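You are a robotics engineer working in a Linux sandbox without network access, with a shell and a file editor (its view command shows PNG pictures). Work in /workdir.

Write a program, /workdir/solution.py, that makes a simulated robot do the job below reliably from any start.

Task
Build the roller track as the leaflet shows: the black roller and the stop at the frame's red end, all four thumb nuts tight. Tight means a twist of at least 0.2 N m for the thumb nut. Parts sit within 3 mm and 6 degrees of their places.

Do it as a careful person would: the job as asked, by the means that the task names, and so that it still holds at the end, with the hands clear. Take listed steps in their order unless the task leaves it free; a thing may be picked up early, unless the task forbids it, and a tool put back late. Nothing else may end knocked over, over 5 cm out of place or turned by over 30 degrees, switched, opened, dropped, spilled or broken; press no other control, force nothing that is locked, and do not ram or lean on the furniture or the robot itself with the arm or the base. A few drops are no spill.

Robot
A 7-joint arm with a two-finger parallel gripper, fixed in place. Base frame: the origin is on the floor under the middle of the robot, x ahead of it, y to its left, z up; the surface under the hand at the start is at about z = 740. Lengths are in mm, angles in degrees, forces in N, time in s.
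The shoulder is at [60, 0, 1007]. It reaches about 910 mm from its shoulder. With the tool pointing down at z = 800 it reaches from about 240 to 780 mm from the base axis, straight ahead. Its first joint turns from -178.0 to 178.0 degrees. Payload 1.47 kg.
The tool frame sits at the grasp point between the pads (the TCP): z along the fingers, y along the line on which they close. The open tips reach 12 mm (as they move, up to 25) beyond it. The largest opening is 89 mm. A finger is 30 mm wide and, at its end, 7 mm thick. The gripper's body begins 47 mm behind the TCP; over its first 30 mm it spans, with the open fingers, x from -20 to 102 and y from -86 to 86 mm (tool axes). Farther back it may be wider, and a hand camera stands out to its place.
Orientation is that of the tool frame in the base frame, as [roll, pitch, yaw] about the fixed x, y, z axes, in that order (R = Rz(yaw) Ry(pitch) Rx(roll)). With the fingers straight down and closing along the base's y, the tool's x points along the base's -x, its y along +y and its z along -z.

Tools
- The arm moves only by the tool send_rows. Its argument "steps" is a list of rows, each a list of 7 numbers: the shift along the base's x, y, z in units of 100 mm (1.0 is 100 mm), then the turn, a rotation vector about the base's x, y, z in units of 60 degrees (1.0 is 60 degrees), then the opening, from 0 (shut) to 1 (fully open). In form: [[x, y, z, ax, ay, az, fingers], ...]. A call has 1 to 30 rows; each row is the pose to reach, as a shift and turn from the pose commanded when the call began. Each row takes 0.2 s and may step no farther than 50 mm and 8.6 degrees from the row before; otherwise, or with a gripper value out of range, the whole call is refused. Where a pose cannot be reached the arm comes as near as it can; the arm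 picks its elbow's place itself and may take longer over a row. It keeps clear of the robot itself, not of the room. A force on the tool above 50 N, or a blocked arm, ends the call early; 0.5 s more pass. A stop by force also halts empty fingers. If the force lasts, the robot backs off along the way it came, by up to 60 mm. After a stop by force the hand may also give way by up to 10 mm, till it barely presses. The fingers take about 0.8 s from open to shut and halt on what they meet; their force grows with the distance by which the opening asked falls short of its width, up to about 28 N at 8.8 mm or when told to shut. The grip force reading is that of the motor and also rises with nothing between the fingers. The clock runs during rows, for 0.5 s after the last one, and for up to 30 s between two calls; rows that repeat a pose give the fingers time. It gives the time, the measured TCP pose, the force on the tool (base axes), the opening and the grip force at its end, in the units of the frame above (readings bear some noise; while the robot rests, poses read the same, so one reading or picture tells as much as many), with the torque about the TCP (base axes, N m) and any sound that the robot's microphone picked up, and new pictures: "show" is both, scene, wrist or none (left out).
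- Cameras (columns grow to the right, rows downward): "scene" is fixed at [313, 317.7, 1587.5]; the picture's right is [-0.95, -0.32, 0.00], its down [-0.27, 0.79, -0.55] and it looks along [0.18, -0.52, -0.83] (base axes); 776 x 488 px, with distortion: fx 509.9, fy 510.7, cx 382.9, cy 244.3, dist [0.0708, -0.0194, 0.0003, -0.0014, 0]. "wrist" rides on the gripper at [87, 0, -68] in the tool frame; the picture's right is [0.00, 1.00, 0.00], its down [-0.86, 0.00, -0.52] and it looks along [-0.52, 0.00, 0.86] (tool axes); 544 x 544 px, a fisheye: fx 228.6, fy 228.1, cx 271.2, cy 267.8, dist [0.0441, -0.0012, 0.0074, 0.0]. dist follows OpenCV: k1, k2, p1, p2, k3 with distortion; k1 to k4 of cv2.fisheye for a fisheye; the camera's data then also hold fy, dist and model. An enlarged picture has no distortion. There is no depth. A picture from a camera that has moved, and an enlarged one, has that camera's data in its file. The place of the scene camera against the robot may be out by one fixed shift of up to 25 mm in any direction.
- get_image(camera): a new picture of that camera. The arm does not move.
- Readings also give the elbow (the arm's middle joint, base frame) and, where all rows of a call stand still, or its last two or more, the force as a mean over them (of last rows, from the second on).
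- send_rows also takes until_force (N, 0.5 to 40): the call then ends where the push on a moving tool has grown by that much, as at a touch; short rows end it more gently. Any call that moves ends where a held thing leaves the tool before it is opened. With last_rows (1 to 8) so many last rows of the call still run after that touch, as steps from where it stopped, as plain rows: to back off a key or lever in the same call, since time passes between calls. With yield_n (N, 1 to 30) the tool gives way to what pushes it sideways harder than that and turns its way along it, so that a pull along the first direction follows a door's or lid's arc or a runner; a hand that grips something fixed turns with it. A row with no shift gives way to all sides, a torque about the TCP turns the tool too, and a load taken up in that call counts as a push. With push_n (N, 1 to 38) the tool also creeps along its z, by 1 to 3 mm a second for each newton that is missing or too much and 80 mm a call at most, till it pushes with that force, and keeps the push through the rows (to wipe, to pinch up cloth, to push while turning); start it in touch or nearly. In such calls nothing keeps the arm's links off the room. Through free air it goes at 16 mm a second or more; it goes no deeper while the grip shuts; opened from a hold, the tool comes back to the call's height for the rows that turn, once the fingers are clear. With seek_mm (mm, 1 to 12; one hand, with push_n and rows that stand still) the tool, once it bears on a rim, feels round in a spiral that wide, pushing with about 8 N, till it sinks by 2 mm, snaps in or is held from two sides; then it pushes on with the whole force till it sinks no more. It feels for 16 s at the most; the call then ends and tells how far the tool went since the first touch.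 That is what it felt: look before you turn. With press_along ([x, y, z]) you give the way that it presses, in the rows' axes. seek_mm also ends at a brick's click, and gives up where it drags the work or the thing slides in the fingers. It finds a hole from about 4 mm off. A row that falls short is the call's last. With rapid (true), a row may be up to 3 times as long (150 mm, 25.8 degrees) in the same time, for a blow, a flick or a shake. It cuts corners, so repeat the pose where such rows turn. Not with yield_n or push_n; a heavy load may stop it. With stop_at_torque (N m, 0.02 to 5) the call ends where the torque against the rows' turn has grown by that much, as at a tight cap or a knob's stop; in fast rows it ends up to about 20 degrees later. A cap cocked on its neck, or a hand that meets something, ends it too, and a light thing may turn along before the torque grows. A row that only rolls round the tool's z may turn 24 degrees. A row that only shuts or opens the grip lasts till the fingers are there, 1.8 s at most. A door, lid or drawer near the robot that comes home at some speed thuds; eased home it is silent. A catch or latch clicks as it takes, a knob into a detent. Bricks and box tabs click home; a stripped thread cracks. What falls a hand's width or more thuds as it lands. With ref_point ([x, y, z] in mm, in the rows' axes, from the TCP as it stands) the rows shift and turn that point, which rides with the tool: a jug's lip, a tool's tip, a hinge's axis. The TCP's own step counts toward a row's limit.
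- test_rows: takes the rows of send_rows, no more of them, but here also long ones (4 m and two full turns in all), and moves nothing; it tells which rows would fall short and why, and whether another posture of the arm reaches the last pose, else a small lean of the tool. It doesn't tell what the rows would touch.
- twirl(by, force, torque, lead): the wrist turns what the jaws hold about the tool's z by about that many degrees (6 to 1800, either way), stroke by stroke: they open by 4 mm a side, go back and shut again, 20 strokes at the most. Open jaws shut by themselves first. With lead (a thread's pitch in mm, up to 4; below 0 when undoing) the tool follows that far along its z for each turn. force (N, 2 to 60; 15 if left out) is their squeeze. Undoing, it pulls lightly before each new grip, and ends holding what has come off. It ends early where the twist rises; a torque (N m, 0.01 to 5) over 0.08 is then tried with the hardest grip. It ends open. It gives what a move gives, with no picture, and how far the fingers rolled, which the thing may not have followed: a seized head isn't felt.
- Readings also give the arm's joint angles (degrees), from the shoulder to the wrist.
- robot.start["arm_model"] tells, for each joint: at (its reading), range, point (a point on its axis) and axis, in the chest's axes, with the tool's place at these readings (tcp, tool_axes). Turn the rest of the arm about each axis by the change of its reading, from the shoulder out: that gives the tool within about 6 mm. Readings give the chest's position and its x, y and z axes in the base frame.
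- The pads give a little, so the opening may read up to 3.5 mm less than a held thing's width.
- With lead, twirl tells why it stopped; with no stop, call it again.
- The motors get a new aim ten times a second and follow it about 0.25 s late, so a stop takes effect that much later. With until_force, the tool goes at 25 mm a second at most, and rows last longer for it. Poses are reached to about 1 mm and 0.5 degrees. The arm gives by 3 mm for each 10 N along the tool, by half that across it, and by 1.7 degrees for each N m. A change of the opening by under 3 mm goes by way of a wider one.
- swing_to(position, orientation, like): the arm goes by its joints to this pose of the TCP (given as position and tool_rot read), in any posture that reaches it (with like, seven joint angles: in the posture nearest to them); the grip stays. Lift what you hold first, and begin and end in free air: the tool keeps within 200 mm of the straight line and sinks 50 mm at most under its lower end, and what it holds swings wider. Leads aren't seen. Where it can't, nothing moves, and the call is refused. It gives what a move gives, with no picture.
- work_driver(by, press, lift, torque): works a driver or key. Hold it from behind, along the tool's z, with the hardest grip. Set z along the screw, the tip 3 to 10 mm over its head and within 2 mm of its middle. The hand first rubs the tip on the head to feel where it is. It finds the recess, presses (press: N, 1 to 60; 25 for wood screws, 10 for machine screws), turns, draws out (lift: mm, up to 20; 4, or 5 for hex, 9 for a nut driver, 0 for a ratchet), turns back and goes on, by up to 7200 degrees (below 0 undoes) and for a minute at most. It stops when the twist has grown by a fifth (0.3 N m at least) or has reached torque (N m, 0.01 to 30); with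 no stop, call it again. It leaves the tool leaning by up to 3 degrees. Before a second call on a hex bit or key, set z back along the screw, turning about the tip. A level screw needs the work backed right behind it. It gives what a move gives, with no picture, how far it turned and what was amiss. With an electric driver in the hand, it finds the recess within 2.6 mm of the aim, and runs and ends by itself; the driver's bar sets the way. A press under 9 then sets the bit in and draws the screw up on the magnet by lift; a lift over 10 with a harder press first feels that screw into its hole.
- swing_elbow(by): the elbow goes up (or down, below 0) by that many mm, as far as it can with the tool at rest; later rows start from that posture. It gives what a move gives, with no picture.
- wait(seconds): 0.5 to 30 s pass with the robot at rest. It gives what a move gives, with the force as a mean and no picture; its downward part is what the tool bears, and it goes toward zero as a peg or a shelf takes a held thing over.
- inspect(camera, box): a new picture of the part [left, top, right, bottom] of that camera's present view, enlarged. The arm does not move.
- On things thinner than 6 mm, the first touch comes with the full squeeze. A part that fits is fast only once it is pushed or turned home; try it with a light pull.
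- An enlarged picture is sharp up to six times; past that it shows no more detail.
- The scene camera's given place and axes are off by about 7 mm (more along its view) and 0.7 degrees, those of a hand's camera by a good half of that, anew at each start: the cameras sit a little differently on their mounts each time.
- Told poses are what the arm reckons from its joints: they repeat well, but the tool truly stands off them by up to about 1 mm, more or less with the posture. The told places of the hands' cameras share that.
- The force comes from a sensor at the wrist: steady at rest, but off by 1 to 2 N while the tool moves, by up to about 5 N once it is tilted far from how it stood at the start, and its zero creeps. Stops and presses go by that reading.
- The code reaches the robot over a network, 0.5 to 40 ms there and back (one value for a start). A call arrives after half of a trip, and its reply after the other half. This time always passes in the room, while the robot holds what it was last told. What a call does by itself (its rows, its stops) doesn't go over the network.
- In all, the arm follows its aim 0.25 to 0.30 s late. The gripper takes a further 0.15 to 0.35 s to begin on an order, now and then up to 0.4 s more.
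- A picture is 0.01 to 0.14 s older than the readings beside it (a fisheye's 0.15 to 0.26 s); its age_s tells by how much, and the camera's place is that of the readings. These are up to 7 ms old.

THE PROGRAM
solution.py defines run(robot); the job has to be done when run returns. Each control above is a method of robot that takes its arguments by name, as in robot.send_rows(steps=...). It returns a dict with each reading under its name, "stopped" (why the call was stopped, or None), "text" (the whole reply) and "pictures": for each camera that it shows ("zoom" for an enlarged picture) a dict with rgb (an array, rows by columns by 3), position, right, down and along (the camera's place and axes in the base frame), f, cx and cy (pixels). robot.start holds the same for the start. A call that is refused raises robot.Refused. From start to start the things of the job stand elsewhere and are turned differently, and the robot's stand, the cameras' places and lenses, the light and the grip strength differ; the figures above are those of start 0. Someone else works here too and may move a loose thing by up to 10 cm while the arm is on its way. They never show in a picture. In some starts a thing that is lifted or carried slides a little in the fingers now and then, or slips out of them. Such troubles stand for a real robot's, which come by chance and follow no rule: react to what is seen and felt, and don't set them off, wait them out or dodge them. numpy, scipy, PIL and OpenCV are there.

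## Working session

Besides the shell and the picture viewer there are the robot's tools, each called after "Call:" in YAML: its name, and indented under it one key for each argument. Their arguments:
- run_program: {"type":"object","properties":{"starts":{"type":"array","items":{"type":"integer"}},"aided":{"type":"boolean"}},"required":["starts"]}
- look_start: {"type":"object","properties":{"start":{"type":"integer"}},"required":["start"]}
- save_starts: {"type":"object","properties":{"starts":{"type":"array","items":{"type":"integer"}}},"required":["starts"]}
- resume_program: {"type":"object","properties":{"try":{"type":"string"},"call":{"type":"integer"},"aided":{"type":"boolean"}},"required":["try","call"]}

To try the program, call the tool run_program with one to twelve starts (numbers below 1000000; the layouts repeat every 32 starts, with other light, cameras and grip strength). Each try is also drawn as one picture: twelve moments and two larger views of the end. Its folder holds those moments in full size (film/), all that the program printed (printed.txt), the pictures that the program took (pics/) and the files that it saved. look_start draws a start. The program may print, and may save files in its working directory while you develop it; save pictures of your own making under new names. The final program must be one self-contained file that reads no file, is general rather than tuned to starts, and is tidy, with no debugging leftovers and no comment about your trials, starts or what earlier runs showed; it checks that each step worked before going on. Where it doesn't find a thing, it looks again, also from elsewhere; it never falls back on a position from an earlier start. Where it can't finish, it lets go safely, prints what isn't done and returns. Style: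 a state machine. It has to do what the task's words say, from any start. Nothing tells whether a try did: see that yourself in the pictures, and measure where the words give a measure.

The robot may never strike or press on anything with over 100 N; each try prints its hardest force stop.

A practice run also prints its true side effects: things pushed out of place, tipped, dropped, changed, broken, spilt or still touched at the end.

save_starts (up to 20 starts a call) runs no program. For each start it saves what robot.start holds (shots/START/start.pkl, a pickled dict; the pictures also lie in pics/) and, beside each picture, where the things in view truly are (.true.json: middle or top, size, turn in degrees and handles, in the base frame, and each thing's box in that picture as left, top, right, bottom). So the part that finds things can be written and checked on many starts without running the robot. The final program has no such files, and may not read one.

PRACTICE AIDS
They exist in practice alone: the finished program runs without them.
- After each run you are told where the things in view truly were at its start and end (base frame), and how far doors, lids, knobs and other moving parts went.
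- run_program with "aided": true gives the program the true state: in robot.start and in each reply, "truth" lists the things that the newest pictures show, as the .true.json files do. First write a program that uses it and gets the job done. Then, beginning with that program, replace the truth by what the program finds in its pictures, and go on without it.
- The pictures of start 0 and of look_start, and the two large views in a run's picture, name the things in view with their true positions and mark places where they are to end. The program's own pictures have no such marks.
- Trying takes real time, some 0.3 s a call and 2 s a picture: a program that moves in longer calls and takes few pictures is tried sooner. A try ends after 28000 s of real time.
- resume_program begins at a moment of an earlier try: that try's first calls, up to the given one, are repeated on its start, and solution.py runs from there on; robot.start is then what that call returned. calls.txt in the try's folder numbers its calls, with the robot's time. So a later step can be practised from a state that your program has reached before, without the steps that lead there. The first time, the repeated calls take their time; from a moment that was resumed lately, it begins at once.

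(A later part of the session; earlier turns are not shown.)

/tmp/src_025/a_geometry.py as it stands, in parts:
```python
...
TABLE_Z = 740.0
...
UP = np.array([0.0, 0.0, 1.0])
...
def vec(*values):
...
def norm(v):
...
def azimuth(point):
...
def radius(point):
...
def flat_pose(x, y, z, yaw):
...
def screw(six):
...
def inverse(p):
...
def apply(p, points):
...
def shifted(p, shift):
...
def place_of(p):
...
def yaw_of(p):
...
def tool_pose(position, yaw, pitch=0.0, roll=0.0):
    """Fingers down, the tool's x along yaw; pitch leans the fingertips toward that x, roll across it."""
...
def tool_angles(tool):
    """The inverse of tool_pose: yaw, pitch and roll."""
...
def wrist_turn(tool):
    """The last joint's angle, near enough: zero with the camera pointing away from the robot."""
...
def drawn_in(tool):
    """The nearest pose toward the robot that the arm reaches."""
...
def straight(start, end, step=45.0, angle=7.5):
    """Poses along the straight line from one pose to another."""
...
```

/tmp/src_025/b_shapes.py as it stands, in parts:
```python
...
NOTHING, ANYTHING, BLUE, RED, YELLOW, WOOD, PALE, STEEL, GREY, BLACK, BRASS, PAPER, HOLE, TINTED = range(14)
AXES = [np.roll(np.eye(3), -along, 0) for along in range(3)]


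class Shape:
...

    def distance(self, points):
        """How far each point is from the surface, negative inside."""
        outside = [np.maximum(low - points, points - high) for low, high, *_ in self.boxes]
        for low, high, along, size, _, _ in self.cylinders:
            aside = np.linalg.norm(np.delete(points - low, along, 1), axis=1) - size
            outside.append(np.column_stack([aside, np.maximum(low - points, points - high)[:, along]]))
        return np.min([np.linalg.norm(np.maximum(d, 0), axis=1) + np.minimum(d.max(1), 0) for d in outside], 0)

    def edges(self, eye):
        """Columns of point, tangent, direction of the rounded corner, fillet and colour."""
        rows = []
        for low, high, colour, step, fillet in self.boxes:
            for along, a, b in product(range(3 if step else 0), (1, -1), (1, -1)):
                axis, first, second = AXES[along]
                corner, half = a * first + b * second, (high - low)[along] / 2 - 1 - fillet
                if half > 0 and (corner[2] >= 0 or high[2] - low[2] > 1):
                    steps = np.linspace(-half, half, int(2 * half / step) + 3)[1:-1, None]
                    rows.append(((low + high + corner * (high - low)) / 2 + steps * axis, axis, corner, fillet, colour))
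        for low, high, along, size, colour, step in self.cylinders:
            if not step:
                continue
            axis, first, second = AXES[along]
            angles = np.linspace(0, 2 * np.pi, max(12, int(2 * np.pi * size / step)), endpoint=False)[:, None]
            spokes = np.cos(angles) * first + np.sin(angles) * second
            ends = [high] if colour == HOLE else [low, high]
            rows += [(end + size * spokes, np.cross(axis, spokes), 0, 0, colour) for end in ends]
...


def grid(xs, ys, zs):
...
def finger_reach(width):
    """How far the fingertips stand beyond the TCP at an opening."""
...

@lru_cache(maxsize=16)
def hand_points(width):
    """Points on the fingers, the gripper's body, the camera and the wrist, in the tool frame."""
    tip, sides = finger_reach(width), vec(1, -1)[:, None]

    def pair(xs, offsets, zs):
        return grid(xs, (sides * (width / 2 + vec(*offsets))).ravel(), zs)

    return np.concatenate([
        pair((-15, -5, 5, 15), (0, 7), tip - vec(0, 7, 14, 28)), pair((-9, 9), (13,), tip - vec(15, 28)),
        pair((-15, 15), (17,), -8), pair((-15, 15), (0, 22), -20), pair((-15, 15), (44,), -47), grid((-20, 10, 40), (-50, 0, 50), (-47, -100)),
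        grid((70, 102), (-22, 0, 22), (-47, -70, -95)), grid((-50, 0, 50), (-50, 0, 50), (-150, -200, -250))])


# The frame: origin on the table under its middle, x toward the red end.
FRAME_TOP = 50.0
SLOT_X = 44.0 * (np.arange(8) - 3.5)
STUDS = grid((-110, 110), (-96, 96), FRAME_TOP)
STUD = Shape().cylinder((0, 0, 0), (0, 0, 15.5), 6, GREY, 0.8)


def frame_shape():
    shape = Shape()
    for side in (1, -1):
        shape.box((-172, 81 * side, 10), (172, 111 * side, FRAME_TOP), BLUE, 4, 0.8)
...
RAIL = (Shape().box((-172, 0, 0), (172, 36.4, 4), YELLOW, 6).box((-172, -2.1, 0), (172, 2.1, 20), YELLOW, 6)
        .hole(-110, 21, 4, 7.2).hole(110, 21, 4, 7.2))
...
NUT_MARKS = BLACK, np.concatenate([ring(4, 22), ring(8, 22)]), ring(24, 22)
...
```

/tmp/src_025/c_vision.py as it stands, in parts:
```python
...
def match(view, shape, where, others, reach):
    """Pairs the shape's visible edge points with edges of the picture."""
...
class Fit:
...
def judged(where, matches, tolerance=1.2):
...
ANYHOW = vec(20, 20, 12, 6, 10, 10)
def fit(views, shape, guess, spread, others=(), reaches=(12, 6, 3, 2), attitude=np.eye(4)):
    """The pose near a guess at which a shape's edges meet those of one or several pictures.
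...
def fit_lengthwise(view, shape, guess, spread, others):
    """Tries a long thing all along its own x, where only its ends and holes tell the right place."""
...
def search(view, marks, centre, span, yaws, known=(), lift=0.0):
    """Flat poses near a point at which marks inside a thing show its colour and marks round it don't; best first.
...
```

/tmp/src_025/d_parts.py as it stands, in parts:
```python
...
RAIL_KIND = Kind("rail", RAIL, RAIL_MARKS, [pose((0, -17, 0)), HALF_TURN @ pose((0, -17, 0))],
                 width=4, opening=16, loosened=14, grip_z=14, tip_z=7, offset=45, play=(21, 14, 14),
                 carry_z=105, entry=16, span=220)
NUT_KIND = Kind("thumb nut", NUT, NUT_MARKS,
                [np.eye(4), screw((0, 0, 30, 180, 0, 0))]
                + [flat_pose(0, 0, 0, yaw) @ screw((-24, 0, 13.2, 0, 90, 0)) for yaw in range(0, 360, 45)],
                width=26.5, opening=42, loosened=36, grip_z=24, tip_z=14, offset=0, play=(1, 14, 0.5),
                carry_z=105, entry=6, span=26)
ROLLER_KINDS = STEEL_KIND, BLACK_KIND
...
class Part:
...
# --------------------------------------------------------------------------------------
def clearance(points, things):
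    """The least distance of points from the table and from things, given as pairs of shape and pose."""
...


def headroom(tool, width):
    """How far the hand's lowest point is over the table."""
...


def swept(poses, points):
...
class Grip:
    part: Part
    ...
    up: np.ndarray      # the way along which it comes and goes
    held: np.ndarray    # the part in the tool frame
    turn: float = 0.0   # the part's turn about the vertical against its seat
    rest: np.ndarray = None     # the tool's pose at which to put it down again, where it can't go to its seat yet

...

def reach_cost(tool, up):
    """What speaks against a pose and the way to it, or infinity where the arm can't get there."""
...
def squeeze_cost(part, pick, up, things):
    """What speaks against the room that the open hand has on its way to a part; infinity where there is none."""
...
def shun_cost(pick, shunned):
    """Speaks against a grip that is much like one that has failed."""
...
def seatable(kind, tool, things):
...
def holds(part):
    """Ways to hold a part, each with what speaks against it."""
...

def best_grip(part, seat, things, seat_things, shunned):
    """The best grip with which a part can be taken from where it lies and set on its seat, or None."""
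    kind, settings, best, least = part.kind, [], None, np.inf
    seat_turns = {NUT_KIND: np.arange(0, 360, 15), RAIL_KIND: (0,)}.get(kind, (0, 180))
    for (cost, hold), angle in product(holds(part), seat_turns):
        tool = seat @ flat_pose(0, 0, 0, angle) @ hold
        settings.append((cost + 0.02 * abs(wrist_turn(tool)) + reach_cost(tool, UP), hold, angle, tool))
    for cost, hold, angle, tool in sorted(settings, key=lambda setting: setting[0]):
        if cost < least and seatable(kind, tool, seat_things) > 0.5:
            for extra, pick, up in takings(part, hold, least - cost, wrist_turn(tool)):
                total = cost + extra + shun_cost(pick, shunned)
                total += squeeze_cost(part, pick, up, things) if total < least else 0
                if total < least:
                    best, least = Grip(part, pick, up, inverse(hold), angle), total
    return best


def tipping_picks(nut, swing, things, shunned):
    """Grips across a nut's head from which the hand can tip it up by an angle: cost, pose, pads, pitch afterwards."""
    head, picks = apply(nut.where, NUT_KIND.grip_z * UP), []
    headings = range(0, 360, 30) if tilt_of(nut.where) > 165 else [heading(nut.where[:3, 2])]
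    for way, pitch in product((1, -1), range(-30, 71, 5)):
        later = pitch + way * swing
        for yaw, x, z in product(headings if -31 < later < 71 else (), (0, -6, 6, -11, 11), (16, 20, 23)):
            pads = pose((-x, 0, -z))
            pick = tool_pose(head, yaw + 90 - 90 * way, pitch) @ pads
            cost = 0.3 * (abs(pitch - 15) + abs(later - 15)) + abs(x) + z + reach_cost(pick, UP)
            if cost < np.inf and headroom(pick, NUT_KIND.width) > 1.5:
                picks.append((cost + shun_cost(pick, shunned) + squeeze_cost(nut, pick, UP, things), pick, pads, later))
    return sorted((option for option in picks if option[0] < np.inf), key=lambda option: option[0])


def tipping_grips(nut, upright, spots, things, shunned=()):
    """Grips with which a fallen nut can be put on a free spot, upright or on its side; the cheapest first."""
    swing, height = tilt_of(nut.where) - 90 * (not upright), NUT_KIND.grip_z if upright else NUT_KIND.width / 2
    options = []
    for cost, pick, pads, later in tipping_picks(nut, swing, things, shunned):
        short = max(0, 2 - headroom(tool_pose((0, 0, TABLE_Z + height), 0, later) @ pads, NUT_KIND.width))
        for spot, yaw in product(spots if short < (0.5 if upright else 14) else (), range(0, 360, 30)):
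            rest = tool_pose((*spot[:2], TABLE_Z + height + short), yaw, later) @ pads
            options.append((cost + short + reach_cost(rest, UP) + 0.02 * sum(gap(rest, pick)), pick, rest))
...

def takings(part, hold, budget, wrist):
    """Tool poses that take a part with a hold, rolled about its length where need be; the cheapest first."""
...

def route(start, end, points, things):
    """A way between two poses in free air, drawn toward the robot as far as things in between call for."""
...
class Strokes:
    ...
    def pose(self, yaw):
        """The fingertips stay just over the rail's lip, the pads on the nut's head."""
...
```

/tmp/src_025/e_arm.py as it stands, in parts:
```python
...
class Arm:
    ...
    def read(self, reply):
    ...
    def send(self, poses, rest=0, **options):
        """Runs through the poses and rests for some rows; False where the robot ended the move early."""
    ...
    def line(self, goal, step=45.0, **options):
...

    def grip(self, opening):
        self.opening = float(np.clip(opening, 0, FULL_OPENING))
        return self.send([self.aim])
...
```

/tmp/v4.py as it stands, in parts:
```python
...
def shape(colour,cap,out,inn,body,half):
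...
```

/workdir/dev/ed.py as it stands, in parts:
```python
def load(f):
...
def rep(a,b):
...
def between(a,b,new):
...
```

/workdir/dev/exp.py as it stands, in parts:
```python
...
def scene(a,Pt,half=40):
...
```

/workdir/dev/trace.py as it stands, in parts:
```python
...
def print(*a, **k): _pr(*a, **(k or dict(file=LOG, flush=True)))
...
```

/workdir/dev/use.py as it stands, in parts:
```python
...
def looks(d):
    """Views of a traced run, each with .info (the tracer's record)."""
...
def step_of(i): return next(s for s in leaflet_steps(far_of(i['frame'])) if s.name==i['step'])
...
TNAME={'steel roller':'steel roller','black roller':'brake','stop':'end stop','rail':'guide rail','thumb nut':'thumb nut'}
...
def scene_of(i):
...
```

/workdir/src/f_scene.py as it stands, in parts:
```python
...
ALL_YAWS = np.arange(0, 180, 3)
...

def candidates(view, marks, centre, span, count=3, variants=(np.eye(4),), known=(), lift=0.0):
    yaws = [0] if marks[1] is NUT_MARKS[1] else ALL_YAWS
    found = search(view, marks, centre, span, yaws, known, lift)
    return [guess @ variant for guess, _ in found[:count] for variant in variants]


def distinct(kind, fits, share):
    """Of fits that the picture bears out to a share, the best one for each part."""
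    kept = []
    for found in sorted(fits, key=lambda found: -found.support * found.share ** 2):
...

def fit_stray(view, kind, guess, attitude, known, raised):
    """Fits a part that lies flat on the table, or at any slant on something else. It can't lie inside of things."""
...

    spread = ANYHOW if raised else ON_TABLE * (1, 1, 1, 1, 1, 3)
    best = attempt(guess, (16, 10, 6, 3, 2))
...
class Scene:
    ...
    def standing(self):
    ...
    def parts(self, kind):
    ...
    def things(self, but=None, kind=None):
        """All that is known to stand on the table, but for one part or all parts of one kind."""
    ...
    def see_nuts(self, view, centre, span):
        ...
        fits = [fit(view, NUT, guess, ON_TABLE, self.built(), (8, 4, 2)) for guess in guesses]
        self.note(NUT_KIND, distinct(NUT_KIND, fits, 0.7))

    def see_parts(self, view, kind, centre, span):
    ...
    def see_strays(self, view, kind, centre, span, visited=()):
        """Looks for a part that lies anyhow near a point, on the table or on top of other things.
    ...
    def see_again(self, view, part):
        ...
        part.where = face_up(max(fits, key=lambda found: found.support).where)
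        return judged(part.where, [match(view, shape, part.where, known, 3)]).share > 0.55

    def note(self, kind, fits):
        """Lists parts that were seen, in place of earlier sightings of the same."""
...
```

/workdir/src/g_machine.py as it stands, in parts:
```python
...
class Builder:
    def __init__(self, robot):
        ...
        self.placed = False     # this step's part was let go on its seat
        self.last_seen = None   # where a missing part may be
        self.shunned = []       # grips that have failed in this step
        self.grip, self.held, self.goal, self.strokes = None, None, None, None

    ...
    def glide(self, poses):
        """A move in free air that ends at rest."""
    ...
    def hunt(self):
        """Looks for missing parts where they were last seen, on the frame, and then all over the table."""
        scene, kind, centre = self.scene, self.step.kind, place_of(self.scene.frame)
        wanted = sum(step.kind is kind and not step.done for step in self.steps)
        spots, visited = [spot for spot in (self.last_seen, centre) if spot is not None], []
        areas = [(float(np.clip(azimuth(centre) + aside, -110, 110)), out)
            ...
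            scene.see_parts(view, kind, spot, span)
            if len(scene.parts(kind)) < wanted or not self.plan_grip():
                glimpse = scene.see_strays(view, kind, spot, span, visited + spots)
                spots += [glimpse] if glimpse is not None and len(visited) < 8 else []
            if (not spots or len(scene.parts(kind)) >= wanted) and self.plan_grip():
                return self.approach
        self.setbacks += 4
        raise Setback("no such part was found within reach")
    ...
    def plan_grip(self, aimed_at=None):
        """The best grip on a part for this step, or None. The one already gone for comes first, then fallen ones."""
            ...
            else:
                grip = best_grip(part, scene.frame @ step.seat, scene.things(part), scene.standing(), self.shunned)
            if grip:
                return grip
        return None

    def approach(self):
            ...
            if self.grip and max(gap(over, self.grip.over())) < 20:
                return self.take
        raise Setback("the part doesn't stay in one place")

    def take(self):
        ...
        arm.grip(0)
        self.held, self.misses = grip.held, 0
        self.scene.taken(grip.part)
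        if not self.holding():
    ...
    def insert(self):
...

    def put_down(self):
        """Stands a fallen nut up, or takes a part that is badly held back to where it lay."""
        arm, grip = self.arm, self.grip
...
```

```bash
cd /workdir && cat > /tmp/e3.py <<'EOF'
exec(open('/workdir/dev/ed.py').read())
load('b_shapes.py')
between("    def distance(self, points):","    def edges(self, eye):",'''    def distance(self, points):
        """How far each point is from the surface, negative inside; FAR where it is farther than that."""
        first, last, result = points.min(0) - FAR, points.max(0) + FAR, np.full(len(points), FAR)
        outside = [np.maximum(low - points, points - high) for low, high, *_ in self.boxes
                   if (low < last).all() and (high > first).all()]
        for low, high, along, size, _, _ in self.cylinders:
            if (low - size < last).all() and (high + size > first).all():
                aside = np.linalg.norm(np.delete(points - low, along, 1), axis=1) - size
                outside.append(np.column_stack([aside, np.maximum(low - points, points - high)[:, along]]))
        for excess in outside:
            result = np.minimum(result, np.linalg.norm(np.maximum(excess, 0), axis=1) + np.minimum(excess.max(1), 0))
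        return result

''')
rep("AXES = [np.roll(np.eye(3), -along, 0) for along in range(3)]\n","AXES = [np.roll(np.eye(3), -along, 0) for along in range(3)]\nFAR = 30.0\n")
load('d_parts.py')
between("def clearance(points, things):","def headroom(",'''def distances(points, things):
    """How far points are from the table and from things, which are given as pairs of shape and pose."""
    flat = points.reshape(-1, 3)
    each = [shape.distance(apply(inverse(where), flat)) for shape, where in things]
    return np.min([flat[:, 2] - TABLE_Z, *each], 0).reshape(points.shape[:-1])


def clearance(points, things):
    return float(distances(points, things).min())


''')
between("def best_grip(","def tipping_picks(",'''def best_grip(part, seat, things, seat_things, shunned):
    """The best grip with which a part can be taken from where it lies and set on its seat, or None."""
    kind, settings, best, least = part.kind, [], None, np.inf
    seat_turns = {NUT_KIND: np.arange(0, 360, 15), RAIL_KIND: (0,)}.get(kind, (0, 180))
    for (cost, hold), angle in product(holds(part), seat_turns):
        tool = seat @ flat_pose(0, 0, 0, angle) @ hold
        settings.append((cost + 0.02 * abs(wrist_turn(tool)) + reach_cost(tool, UP), hold, angle, tool))
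    settings = sorted((setting for setting in settings if setting[0] < np.inf), key=lambda setting: setting[0])
    for cost, hold, angle, tool in settings:
        options = takings(part, hold, least - cost, wrist_turn(tool), things) if cost < least else []
        if options and seatable(kind, tool, seat_things) > 0.5:
            for extra, pick, up in options:
                total = cost + extra + shun_cost(pick, shunned)
                total += squeeze_cost(part, pick, up, things) if total < least else 0
                if total < least:
                    best, least = Grip(part, pick, up, inverse(hold), angle), total
    return best


def rolling_touch(roller, things, shunned):
    """A touch on top of a roller that lies too near something else, and a stroke that rolls it clear; or None."""
    def room(side):
        return clearance(apply(roller.where, grid((-45, 0, 45), 24 * side, (0, 15, 30))), things)

    side, best, least = max((1, -1), key=room), None, np.inf
    stroke = 26 * side * roller.where[:3, 1]
    for yaw, pitch, offset, lean, late in product((0, 180), (0, 15, 30, 40), (0, -25, 25), (0, 12, 24), (-4, 0, 4)):
        top = roller.where @ screw((offset, side * late, 14, -side * lean, 0, 0))
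        touch, up = top @ tool_pose((0, 0, 0), yaw, pitch) @ pose((15 * (pitch > 0), 0, -finger_reach(0))), top[:3, 2]
        cost = pitch + lean + 0.3 * abs(offset) + 2 * late + reach_cost(touch, up) + shun_cost(touch, shunned)
        if cost < least:
            way = [shifted(touch, shift) for shift in (0, stroke / 2, stroke, 15 * up, 30 * up)]
            spare = clearance(swept(way, hand_points(0)), things)
            cost += 6 * max(5 - spare, 0) if spare > 0.5 else np.inf
        if cost < least:
            best, least = Grip(roller, touch, up, None, rest=shifted(touch, stroke)), cost
    return best


''')
between("def takings(","def route(",'''def takings(part, hold, budget, wrist, things):
    """Tool poses that take a part with a hold, rolled about its length where need be; the cheapest first."""
    kind, pivot = part.kind, pose((0, 0, part.kind.grip_z))
    if kind is NUT_KIND:
        turns = [(0, azimuth(place_of(part.where)) - yaw_of(part.where) + yaw) for yaw in range(-150, 151, 15)]
    else:
        most = min(28 if kind is RAIL_KIND else 48, budget / 2)
        turns = [(roll, 0) for roll in range(-48, 49, 4) if abs(roll) <= most]
    leanings = [part.where @ pivot @ screw((0, 0, 0, roll, 0, yaw)) @ inverse(pivot) for roll, yaw in turns]
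    picks, options = [leaning @ hold for leaning in leanings], []
    if kind is RAIL_KIND:
        picks = [shifted(pick, max(0, 6 - headroom(pick, kind.opening)) * UP) for pick in picks]
    rooms = distances(swept(picks, hand_points(kind.opening)[:FINGER_POINTS]), things).min(1)
    for (roll, _), leaning, pick, room in zip(turns, leanings, picks, rooms):
        if room > 0.5:
            cost = 2 * abs(roll) + 0.01 * abs(wrist_turn(pick) - wrist) + reach_cost(pick, leaning[:3, 2])
            options += [(cost, pick, leaning[:3, 2])] * bool(cost < budget)
    return sorted(options, key=lambda option: option[0])


''')
rep("""    held: np.ndarray    # the part in the tool frame
""","""    held: np.ndarray    # the part in the tool frame; None where it is only rolled along
""")
load('b_shapes.py')
between("@lru_cache(maxsize=16)","# The frame: origin",'''@lru_cache(maxsize=16)
def finger_points(width):
    """Points on the fingers, in the tool frame."""
    tip, sides = finger_reach(width), vec(1, -1)[:, None]

    def pair(xs, offsets, zs):
        return grid(xs, (sides * (width / 2 + vec(*offsets))).ravel(), zs)

    return np.concatenate([pair((-15, -5, 5, 15), (0, 7), tip - vec(0, 7, 14, 28)),
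                           pair((-9, 9), (13,), tip - vec(15, 28)), pair((-15, 15), (17,), -8),
                           pair((-15, 15), (0, 22), -20), pair((-15, 15), (44,), -47)])


BODY_POINTS = np.concatenate([grid((-20, 10, 40), (-50, 0, 50), (-47, -100)),
                              grid((70, 102), (-22, 0, 22), (-47, -70, -95)),
                              grid((-50, 0, 50), (-50, 0, 50), (-150, -200, -250))])


def hand_points(width):
    """Points on the fingers, the gripper's body, the camera and the wrist."""
    return np.concatenate([finger_points(width), BODY_POINTS])


''')
load('d_parts.py')
rep("hand_points(kind.opening)[:FINGER_POINTS]","finger_points(kind.opening)")
load('f_scene.py')
between("def candidates(","def distinct(",'''def candidates(view, marks, centre, span, count=3, variants=(np.eye(4),), known=(), lift=0.0):
    """Rough poses of things that show the marks, on the table in front of the robot."""
    yaws = [0] if marks[1] is NUT_MARKS[1] else ALL_YAWS
    found = [guess for guess, _ in search(view, marks, centre, span, yaws, known, lift)
             if 190 < radius(place_of(guess)) < 1000 and abs(azimuth(place_of(guess))) < 120]
    return [guess @ variant for guess in found[:count] for variant in variants]


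''')
between("def fit_stray(","    spread = ANYHOW if raised",'''def clashes(kind, where, known):
    """Whether a part at this pose would lie inside of things that are known, or be one of them."""
    core = apply(where, grid(kind.offset * vec(-1, 0, 1), 0, kind.grip_z))
    edges = apply(where, kind.shape.edges(300 * UP)[0])
    return clearance(core, known) < kind.width / 2 - 7 or clearance(edges, known) < -5


def fit_stray(view, kind, guess, attitude, known, raised):
    """Fits a part that lies flat on the table, or at any slant on something else."""
    def attempt(start, reaches):
        found = fit(view, kind.shape, start, spread, known, reaches, attitude)
        if kind is RAIL_KIND and found.share > 0.4:
            found = fit_lengthwise(view, RAIL, found.where, spread, known)
        return Fit(found.where) if clashes(kind, found.where, known) else found

''')
rep("""        return judged(part.where, [match(view, shape, part.where, known, 3)]).share > 0.55
""","""        found = judged(part.where, [match(view, shape, part.where, known, 3)])
        return found.share > 0.55 and not clashes(part.kind, part.where, known)
""")
rep("""        self.note(NUT_KIND, distinct(NUT_KIND, fits, 0.7))
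""","""        self.note(NUT_KIND, distinct(NUT_KIND, [found for found in fits if found.support > 20], 0.7))
""")
load('g_machine.py')
rep("""        self.last_seen = None   # where a missing part may be
""","""        self.last_seen = None   # where a missing part may be
        self.source = None      # where the last part was taken
""")
rep("(self.last_seen, centre) if spot is not None]","(self.last_seen, centre, self.source) if spot is not None]")
rep('''"""Looks for missing parts where they were last seen, on the frame, and then all over the table."""''','''"""Looks for missing parts along the way that they were carried, and then all over the table."""''')
rep("""            if len(scene.parts(kind)) < wanted or not self.plan_grip():
                glimpse = scene.see_strays(view, kind, spot, span, visited + spots)
                spots += [glimpse] if glimpse is not None and len(visited) < 8 else []
            if (not spots or len(scene.parts(kind)) >= wanted) and self.plan_grip():
                return self.approach
""","""            if len(scene.parts(kind)) >= wanted and self.plan_grip():
                return self.approach
            glimpse = scene.see_strays(view, kind, spot, span, visited + spots)
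            if glimpse is not None and len(visited) < 8:
                spots.insert(0, glimpse)
            if not spots and self.plan_grip():
                return self.approach
""")
rep("""                grip = best_grip(part, scene.frame @ step.seat, scene.things(part), scene.standing(), self.shunned)
""","""                grip = best_grip(part, scene.frame @ step.seat, scene.things(part), scene.standing(), self.shunned)
            if not grip and part.stray and part.kind in ROLLER_KINDS:
                grip = rolling_touch(part, scene.things(part), self.shunned)
""")
rep("""                return self.take
""","""                return self.roll_out if self.grip.held is None else self.take
""")
rep("""        self.held, self.misses = grip.held, 0
""","""        self.held, self.misses, self.source = grip.held, 0, place_of(grip.pick)
""")
rep("""    def put_down(self):
""",'''    def roll_out(self):
        """Rolls a fallen roller clear of what it lies against, with a light touch of the shut fingers."""
        arm, grip = self.arm, self.grip
        self.shunned.append(grip.pick)
        arm.grip(0)
        self.glide(straight(arm.aim, shifted(grip.pick, 30 * grip.up), 25))
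        self.glide(straight(arm.aim, shifted(grip.pick, 10 * grip.up), 10))
        arm.line(shifted(grip.pick, -6 * grip.up), 2, until_force=3)
        arm.stroke(place_of(grip.rest) - place_of(grip.pick), 5)
        self.glide(straight(arm.aim, drawn_in(shifted(arm.aim, 45 * grip.up)), 15))
        self.scene.loose.remove(grip.part)
        self.setbacks += 1
        return self.hunt

    def put_down(self):
''')
load('e_arm.py')
rep("""    def grip(self, opening):
""",'''    def stroke(self, shift, force):
        """Goes slowly along a surface that the hand touches, bearing on it with a force."""
        self.send([self.aim] * 4 + straight(self.aim, shifted(self.aim, shift), 2), rest=1, push_n=force)
        self.aim = self.tool

    def grip(self, opening):
''')
EOF
python3 /tmp/e3.py
cat > /tmp/t5.py <<'EOF'
exec(open('/workdir/dev/use.py').read())
def first(r,step,state,nth=0):
    V=looks(r); return [v for v in V if step in v.info['step'] and v.info['state']==state][nth]
for r,step,state,n in [('026_start49','black','hunt',1),('026_start53','slot 6','hunt',1),('026_start40','slot 3','hunt',-1),('026_start36','slot 5','hunt',0),('026_start45','slot 4','hunt',-1)]:
    v=first(r,step,state,n); i=v.info; S=scene_of(i); st=step_of(i); S.loose=[p for p in S.loose if p.slot is not None or p.kind not in ROLLER_KINDS]
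    for t in i['truth']:
        q=apply(inverse(S.frame),t['centre'])
        if TNAME[st.kind.name] in t['name'] and abs(q[2]-41)>1.5 and abs(q[2]-23)>1:
            p=Part(st.kind,flat_pose(*t['centre'],t['yaw']+90),stray=v); t0=time.time()
            g=best_grip(p,S.frame@st.seat,S.things(),S.standing(),[]); t1=time.time()
            h=rolling_touch(p,S.things(),[]); t2=time.time()
            print(r,q.round(),'grip',g and np.round(tool_angles(g.pick)),'%.1fs'%(t1-t0),'touch',h and (np.round(tool_angles(h.pick)),S.frame[:3,:3].T@(place_of(h.rest)-place_of(h.pick)),apply(inverse(p.where),place_of(h.pick))),'%.1fs'%(t2-t1),flush=True)
            if h:
                p.where=shifted(p.where,(place_of(h.rest)-place_of(h.pick))*0.46); t0=time.time(); g=best_grip(p,S.frame@st.seat,S.things(),S.standing(),[]); print('   after',g and np.round(tool_angles(g.pick)),'%.1fs'%(time.time()-t0))
EOF
timeout 250 python3 /tmp/t5.py
```

```text
026_start49 [-236.    1.   14.] grip None 4.2s touch (array([42.,  0., -0.]), array([25.83, -2.95,  0.  ]), array([ 0. ,  0. , 38.6])) 0.0s
   after None 3.9s
026_start53 [-242.   10.   14.] grip None 4.2s touch (array([49.,  0., -0.]), array([25.96,  1.49,  0.  ]), array([ 0. ,  4. , 38.6])) 0.0s
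   after [49. 10.  4.] 1.9s
026_start40 [-183.   50.   14.] grip None 8.8s touch (array([22.,  0., -0.]), array([-24.64,  -8.3 ,   0.  ]), array([25. ,  0. , 38.6])) 0.1s
   after None 8.8s
026_start36 [-180.   16.   14.] grip None 6.7s touch (array([  7.,  -0., -24.]), array([-25.76,  -3.56,   0.  ]), array([ 0.  ,  6.01, 36.47])) 0.3s
   after None 7.3s
026_start36 [-296.   27.   34.] grip [101.   0.  -0.] 0.1s touch (array([101.,   0.,  -0.]), array([-5.34, 25.44,  0.  ]), array([ 0. ,  4. , 38.6])) 0.0s
   after [101.   0.  -0.] 0.1s
026_start45 [-196. -102.   14.] grip [-70.  15.  16.] 6.1s touch (array([110.,  15.,  -0.]), array([24.76,  7.93,  0.  ]), array([-33.12,  -4.  ,  41.64])) 0.5s
   after None 8.7s
026_start45 [-184.   27.   14.] grip None 7.6s touch (array([105.,   0.,  -0.]), array([-25.36,  -5.74,   0.  ]), array([ 0. , -4. , 38.6])) 0.1s
   after None 7.1s
026_start45 [-82.  37.  69.] grip [146.   0.  -0.] 0.2s touch (array([146.,   0.,  -0.]), array([-15.37, -20.97,   0.  ]), array([ 0. , -4. , 38.6])) 0.0s
   after [146.   0.  -0.] 0.2s
```

```bash
cd /workdir; wc -l src/*.py; cat dev/build.sh; cat src/a_geometry.py src/b_shapes.py
```

```text
  167 src/a_geometry.py
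  226 src/b_shapes.py
  312 src/c_vision.py
  315 src/d_parts.py
   93 src/e_arm.py
  247 src/f_scene.py
  445 src/g_machine.py
 1805 total
#!/bin/bash
# build.sh [extra files]: solution.py from src, with practice-only files appended
cd /workdir; cat src/*.py "$@" > solution.py; python3 -c "import ast;ast.parse(open('/workdir/solution.py').read())" && wc -l solution.py
from dataclasses import dataclass, replace
from functools import lru_cache, reduce
from itertools import islice, product

import cv2
import numpy as np
from scipy.spatial.transform import Rotation

# --------------------------------------------------------------------------------------
# Geometry. A pose is a 4 x 4 matrix in the base frame; lengths in mm, angles in degrees.
# --------------------------------------------------------------------------------------
TABLE_Z = 740.0
SHOULDER = np.array([60.0, 0.0, 1007.0])
UP = np.array([0.0, 0.0, 1.0])
WRIST_LENGTH, WRIST_OFFSET = 246.8, 76.0
FULL_STRETCH, WRIST_RANGE = 645.0, 165.0


def vec(*values):
    return np.array(values, float)


def norm(v):
    return float(np.linalg.norm(v))


def unit(v):
    return v / (np.linalg.norm(v, axis=-1, keepdims=True) + 1e-12)


def wrap(angle):
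    return (angle + 180.0) % 360.0 - 180.0


def heading(v):
    return float(np.degrees(np.arctan2(v[1], v[0])))


def toward(angle):
    return vec(np.cos(np.radians(angle)), np.sin(np.radians(angle)), 0)


def azimuth(point):
    return heading(point - SHOULDER)


def radius(point):
    return norm((point - SHOULDER)[:2])


def turn(rotvec):
    return cv2.Rodrigues(np.radians(np.asarray(rotvec, float)))[0]


def rotvec_of(rot):
    return np.degrees(Rotation.from_matrix(rot).as_rotvec())


def pose(position=(0, 0, 0), rot=None):
    out = np.eye(4)
    out[:3, 3] = position
    if rot is not None:
        out[:3, :3] = rot
    return out


def flat_pose(x, y, z, yaw):
    return pose((x, y, z), turn((0, 0, yaw)))


def screw(six):
    return pose(six[:3], turn(six[3:]))


def inverse(p):
    return pose(-p[:3, :3].T @ p[:3, 3], p[:3, :3].T)


def apply(p, points):
    return np.asarray(points, float) @ p[:3, :3].T + p[:3, 3]


def shifted(p, shift):
    return pose(p[:3, 3] + shift, p[:3, :3])


def place_of(p):
    return p[:3, 3].copy()


def yaw_of(p):
    return heading(p[:3, 0])


def tilt_of(p):
    return float(np.degrees(np.arccos(np.clip(p[2, 2], -1, 1))))


def levelled(p, z=TABLE_Z):
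    return flat_pose(*p[:2, 3], z, yaw_of(p))


def gap(a, b):
    """Distance and angle between two poses."""
    return norm(a[:3, 3] - b[:3, 3]), norm(rotvec_of(a[:3, :3] @ b[:3, :3].T))


def tool_pose(position, yaw, pitch=0.0, roll=0.0):
    """Fingers down, the tool's x along yaw; pitch leans the fingertips toward that x, roll across it."""
    lean = turn((roll, 0, 0)) @ turn((0, -pitch, 0))
    return pose(position, turn((0, 0, yaw)) @ lean @ np.diag([1.0, -1.0, -1.0]))


def tool_angles(tool):
    """The inverse of tool_pose: yaw, pitch and roll."""
    yaw = heading(tool[:3, 1]) + 90
    lean = turn((0, 0, -yaw)) @ tool[:3, :3]
    return wrap(yaw), np.degrees(np.arcsin(lean[0, 2])), -np.degrees(np.arcsin(lean[2, 1]))


def stretch(tool):
    """How far from the shoulder the arm has to reach for a tool pose."""
    wrist = place_of(tool) - WRIST_LENGTH * tool[:3, 2] - SHOULDER
    along = wrist @ tool[:3, 2]
    return float(np.hypot(along, np.sqrt(max(wrist @ wrist - along ** 2, 0)) - WRIST_OFFSET))


def wrist_turn(tool):
    """The last joint's angle, near enough: zero with the camera pointing away from the robot."""
    return wrap(azimuth(place_of(tool) - WRIST_LENGTH * tool[:3, 2]) - tool_angles(tool)[0])


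def reachable(tool, margin=0.0):
    return stretch(tool) <= FULL_STRETCH - margin and abs(wrist_turn(tool)) <= WRIST_RANGE - margin


def drawn_in(tool):
    """The nearest pose toward the robot that the arm reaches."""
    while stretch(tool) > FULL_STRETCH - 1:
        tool = shifted(tool, -2 * toward(azimuth(place_of(tool))))
    return tool


def straight(start, end, step=45.0, angle=7.5):
    """Poses along the straight line from one pose to another."""
    shift, rotvec = place_of(end) - place_of(start), rotvec_of(end[:3, :3] @ start[:3, :3].T)
    count = int(max(1, np.ceil(norm(shift) / step), np.ceil(norm(rotvec) / angle)))
    return [pose(place_of(start) + shift * k / count, turn(rotvec * k / count) @ start[:3, :3])
            for k in range(1, count + 1)]


def curved(start, end):
    """Poses along a curve round the robot that keeps within the arm's reach and the wrist's range."""
    def polar(tool):
        point, (yaw, pitch, roll) = place_of(tool), tool_angles(tool)
        return vec(azimuth(point), radius(point), point[2], wrap(yaw - azimuth(point)), pitch, roll)

    def between(share):
        around, out, z, yaw, pitch, roll = first + share * (last - first)
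        return drawn_in(tool_pose(SHOULDER * (1, 1, 0) + out * toward(around) + z * UP, around + yaw, pitch, roll))

    first, last = polar(start), polar(end)
    for count in range(1, 200):
        poses = [start] + [between(k / count) for k in range(1, count)] + [end]
        if all(gap(a, b)[0] < 47 and gap(a, b)[1] < 7.8 for a, b in zip(poses, poses[1:])):
            break
    return poses[1:]


# --------------------------------------------------------------------------------------
# Shapes of the things, as boxes and cylinders with a colour each.
# --------------------------------------------------------------------------------------
NOTHING, ANYTHING, BLUE, RED, YELLOW, WOOD, PALE, STEEL, GREY, BLACK, BRASS, PAPER, HOLE, TINTED = range(14)
AXES = [np.roll(np.eye(3), -along, 0) for along in range(3)]
FAR = 30.0


class Shape:
    """Casts rays at a thing and lists points on its edges, a step apart where a step is given."""

    def __init__(self):
        self.boxes, self.cylinders = [], []

    def box(self, low, high, colour, step=None, fillet=0.0):
        self.boxes.append((np.minimum(low, high) * 1.0, np.maximum(low, high) * 1.0, colour, step, fillet))
        return self

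    def cylinder(self, first, second, size, colour, step=None):
        """From one end's middle to the other's, along an axis."""
        along = int(np.argmax(np.abs(np.subtract(second, first))))
        ends = np.minimum(first, second) * 1.0, np.maximum(first, second) * 1.0
        self.cylinders.append((*ends, along, size / 2, colour, step))
        return self

    def hole(self, x, y, z, size):
        return self.cylinder((x, y, z - 0.1), (x, y, z + 0.05), size, HOLE, 0.8)

    def joined(self, other, where, edges=False):
        """A copy with another shape added, which stands square to this one."""
        both = Shape()
        both.boxes, both.cylinders = list(self.boxes), list(self.cylinders)
        for low, high, colour, step, fillet in other.boxes:
            both.box(*apply(where, (low, high)), colour, edges and step, fillet)
        for low, high, _, size, colour, step in other.cylinders:
            both.cylinder(*apply(where, (low, high)), 2 * size, colour, edges and step)
        return both

    def cast(self, eye, rays):
        """Depth and colour of the first surface along each unit ray."""
        depth, colour = np.full(len(rays), np.inf), np.full(len(rays), NOTHING)
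        rays = np.where(np.abs(rays) < 1e-9, 1e-9, rays)

        def enter(near, far, own):
            hit = (near < far) & (near > 0) & (near < depth)
            depth[hit], colour[hit] = near[hit], own

        for low, high, own, _, _ in self.boxes:
            first, second = (low - eye) / rays, (high - eye) / rays
            enter(np.minimum(first, second).max(1), np.maximum(first, second).min(1), own)
        for low, high, along, size, own, _ in self.cylinders:
            start, flat = np.delete(eye - low, along), np.delete(rays, along, 1)
            a, b = (flat ** 2).sum(1), flat @ start
            root = np.sqrt(np.maximum(b * b - a * (start @ start - size ** 2), 0))
            first, second = (low - eye)[along] / rays[:, along], (high - eye)[along] / rays[:, along]
            enter(np.maximum((-b - root) / a, np.minimum(first, second)),
                  np.minimum((-b + root) / a, np.maximum(first, second)), own)
        return depth, colour

    def distance(self, points):
        """How far each point is from the surface, negative inside; FAR where it is farther than that."""
        first, last, result = points.min(0) - FAR, points.max(0) + FAR, np.full(len(points), FAR)
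        outside = [np.maximum(low - points, points - high) for low, high, *_ in self.boxes
                   if (low < last).all() and (high > first).all()]
        for low, high, along, size, _, _ in self.cylinders:
            if (low - size < last).all() and (high + size > first).all():
                aside = np.linalg.norm(np.delete(points - low, along, 1), axis=1) - size
                outside.append(np.column_stack([aside, np.maximum(low - points, points - high)[:, along]]))
        for excess in outside:
            result = np.minimum(result, np.linalg.norm(np.maximum(excess, 0), axis=1) + np.minimum(excess.max(1), 0))
        return result

    def edges(self, eye):
        """Columns of point, tangent, direction of the rounded corner, fillet and colour."""
        rows = []
        for low, high, colour, step, fillet in self.boxes:
            for along, a, b in product(range(3 if step else 0), (1, -1), (1, -1)):
                axis, first, second = AXES[along]
                corner, half = a * first + b * second, (high - low)[along] / 2 - 1 - fillet
                if half > 0 and (corner[2] >= 0 or high[2] - low[2] > 1):
                    steps = np.linspace(-half, half, int(2 * half / step) + 3)[1:-1, None]
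                    rows.append(((low + high + corner * (high - low)) / 2 + steps * axis, axis, corner, fillet, colour))
        for low, high, along, size, colour, step in self.cylinders:
            if not step:
                continue
            axis, first, second = AXES[along]
            angles = np.linspace(0, 2 * np.pi, max(12, int(2 * np.pi * size / step)), endpoint=False)[:, None]
            spokes = np.cos(angles) * first + np.sin(angles) * second
            ends = [high] if colour == HOLE else [low, high]
            rows += [(end + size * spokes, np.cross(axis, spokes), 0, 0, colour) for end in ends]
            offset = (eye - low) * (1 - axis)
            share = size / max(norm(offset), size + 0.01)
            for side in (1, -1):
                spoke = share * unit(offset) + side * np.sqrt(1 - share ** 2) * np.cross(axis, unit(offset))
                line = np.linspace(low, high, int(norm(high - low) / step / 2) + 3)[1:-1]
                rows.append((line + size * spoke, axis, 0, 0, colour))
        return [np.concatenate([np.broadcast_to(row[k], row[0].shape if k < 3 else len(row[0])) for row in rows])
                for k in range(5)]


def grid(xs, ys, zs):
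    return np.array(list(product(np.atleast_1d(xs), np.atleast_1d(ys), np.atleast_1d(zs))), float)


def finger_reach(width):
    """How far the fingertips stand beyond the TCP at an opening."""
    return float(np.interp(width, (0, 18, 31, 45, 60, 75, 89), (24.6, 25.1, 24.8, 23.5, 21.2, 17.5, 12.2)))


def hand_shape(width):
    """A generous outline of the fingers and the gripper's body, in the tool frame, to mask them in pictures."""
    shape, tip = Shape(), finger_reach(width)
    for side in (1, -1):
        inner = side * (width / 2 - 0.5)
        shape.box((-16.5, inner, tip - 48), (16.5, inner + side * 9, tip + 1.5), BLACK)
        shape.box((-12, inner, tip - 60), (12, inner + side * 17, tip - 8), BLACK)
        shape.box((-16, inner - side * 0.5, -70), (16, inner + side * 24, tip - 38), BLACK)
        shape.box((-16, side * min(width / 2 - 1, 15), -70), (16, inner + side * 45, tip - 48), BLACK)
    for y in range(-80, 80, 20):
        shape.box((-20, y, -120), (24, y + 20, -45), BLACK)
    return shape


@lru_cache(maxsize=16)
def finger_points(width):
    """Points on the fingers, in the tool frame."""
    tip, sides = finger_reach(width), vec(1, -1)[:, None]

    def pair(xs, offsets, zs):
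        return grid(xs, (sides * (width / 2 + vec(*offsets))).ravel(), zs)

    return np.concatenate([pair((-15, -5, 5, 15), (0, 7), tip - vec(0, 7, 14, 28)),
                           pair((-9, 9), (13,), tip - vec(15, 28)), pair((-15, 15), (17,), -8),
                           pair((-15, 15), (0, 22), -20), pair((-15, 15), (44,), -47)])


BODY_POINTS = np.concatenate([grid((-20, 10, 40), (-50, 0, 50), (-47, -100)),
                              grid((70, 102), (-22, 0, 22), (-47, -70, -95)),
                              grid((-50, 0, 50), (-50, 0, 50), (-150, -200, -250))])


def hand_points(width):
    """Points on the fingers, the gripper's body, the camera and the wrist."""
    return np.concatenate([finger_points(width), BODY_POINTS])


# The frame: origin on the table under its middle, x toward the red end.
FRAME_TOP = 50.0
SLOT_X = 44.0 * (np.arange(8) - 3.5)
STUDS = grid((-110, 110), (-96, 96), FRAME_TOP)
STUD = Shape().cylinder((0, 0, 0), (0, 0, 15.5), 6, GREY, 0.8)


def frame_shape():
    shape = Shape()
    for side in (1, -1):
        shape.box((-172, 81 * side, 10), (172, 111 * side, FRAME_TOP), BLUE, 4, 0.8)
        shape.box((172, 71 * side, 10), (178, 111 * side, FRAME_TOP), RED, 3, 1.5)
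        shape.box((-172, 71 * side, 10), (172, 81 * side, FRAME_TOP), STEEL)
        shape.box((119 * side, -71, 0), (143 * side, 71, 18), BLUE)
    for stud in STUDS:
        shape = shape.joined(STUD, pose(stud), True)
    return shape


def roller_shape(colour):
    """Origin in the middle of the axle, x along it."""
    shape = Shape().cylinder((-64.5, 0, 0), (64.5, 0, 0), 28, colour, 2.5)
    shape.cylinder((-65.5, 0, 0), (65.5, 0, 0), 26, colour)
    for side in (1, -1):
        shape.cylinder((65.5 * side, 0, 0), (68 * side, 0, 0), 23.5, BLACK, 1.5)
        shape.cylinder((68 * side, 0, 0), (79.5 * side, 0, 0), 6, STEEL)
    return shape


def stand_shape(slots, half_width, height):
    """A wooden stand: a board with a slotted wall at both ends of x, whose top looks paler than the rest."""
    shape = Shape().box((-87, -half_width, 0), (87, half_width, 4), WOOD)
    ends = np.r_[-half_width, np.add.outer(slots, (-4.4, 4.4)).ravel(), half_width].reshape(-1, 2)
    for side in (1, -1):
        shape.box((71 * side, -half_width, 0), (87 * side, half_width, height - 10), WOOD)
        for first, last in ends:
            shape.box((71 * side, first, height - 10), (87 * side, last, height - 0.1), WOOD)
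            shape.box((71 * side, first, height - 0.1), (87 * side, last, height), PALE, 5)
    return shape


FRAME = frame_shape()
STEEL_ROLLER, BLACK_ROLLER = roller_shape(STEEL), roller_shape(BLACK)
RACK_Y = 53.0 * np.arange(-3, 4)
RACK, HOLDER = stand_shape(RACK_Y, 172, 30), stand_shape([0], 18, 27)
RACK_PLACES = [pose((0, y, 23)) for y in RACK_Y]
STOP = (Shape().box((-69, -3, 0), (69, 3, 40), RED, 4, 0.5).box((-79.5, -3, 8), (79.5, 3, 22), RED, 1.5, 0.5)
        .box((-66, -6, 38), (66, 6, 54), RED, 2, 3))
STOP_IN_HOLDER = HOLDER.joined(STOP, pose(7 * UP), True)
FULL_RACK = reduce(lambda shape, place: shape.joined(STEEL_ROLLER, place), RACK_PLACES, RACK)
RAIL = (Shape().box((-172, 0, 0), (172, 36.4, 4), YELLOW, 6).box((-172, -2.1, 0), (172, 2.1, 20), YELLOW, 6)
        .hole(-110, 21, 4, 7.2).hole(110, 21, 4, 7.2))
NUT = (Shape().cylinder((0, 0, 0), (0, 0, 18.7), 13.5, BRASS, 1.5)
       .cylinder((0, 0, 18.7), (0, 0, 30), 26.8, BLACK, 1.5).hole(0, 0, 30, 6))


# Marks for a coarse search: a colour, points on a thing that show it and points round it that don't.
def bar_marks(colour, length, ys, zs, aside, beyond):
    along = np.linspace(-length, length, 11)
    return colour, grid(along, ys, zs), np.concatenate([grid(along[::2], aside, zs), grid((-beyond, beyond), ys, zs)])


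def ring(size, z):
    return np.array([size * toward(angle) + z * UP for angle in range(0, 360, 30)])


FRAME_MARKS = bar_marks(BLUE, 165, (-104, -88, 88, 104), 50, (-135, -40, 40, 135), 190)
RAIL_MARKS = bar_marks(YELLOW, 166, (-13, 0, 13), 6, (-30, 30), 182)
STOP_MARKS = bar_marks(RED, 62, (-3, 3), 55, (-22, 22), 88)
RACK_MARKS = (WOOD, grid((-79, 79), np.r_[-168, 53 * np.arange(-2.5, 3), 168], 30),
              np.concatenate([grid((-104, 104), (-150, -50, 50, 150), 30), grid((-79, -79, 79, 79), (-186, 186), 30)]))
NUT_MARKS = BLACK, np.concatenate([ring(4, 22), ring(8, 22)]), ring(24, 22)
STEEL_MARKS, BLACK_MARKS = (bar_marks(colour, 56, (-6, 0, 6), 14, (-23, 23), 84) for colour in (STEEL, BLACK))
LEAFLET_MARKS = (PAPER, np.concatenate([grid(np.linspace(-200, 200, 11), z / 2, z) for z in (10, 50)]),
                 np.concatenate([grid(np.linspace(-200, 200, 9), -6, 0), grid((-222, 222), (0, 5, 10), 10),
                                 grid((-222, 222), (20, 25), 50)]))
LEAFLET = Shape().box((-213, 0, 0), (213, 40, 300), PAPER)
LEAFLET_LEAN = screw((0, 0, 0, -26.6, 0, 0))
```

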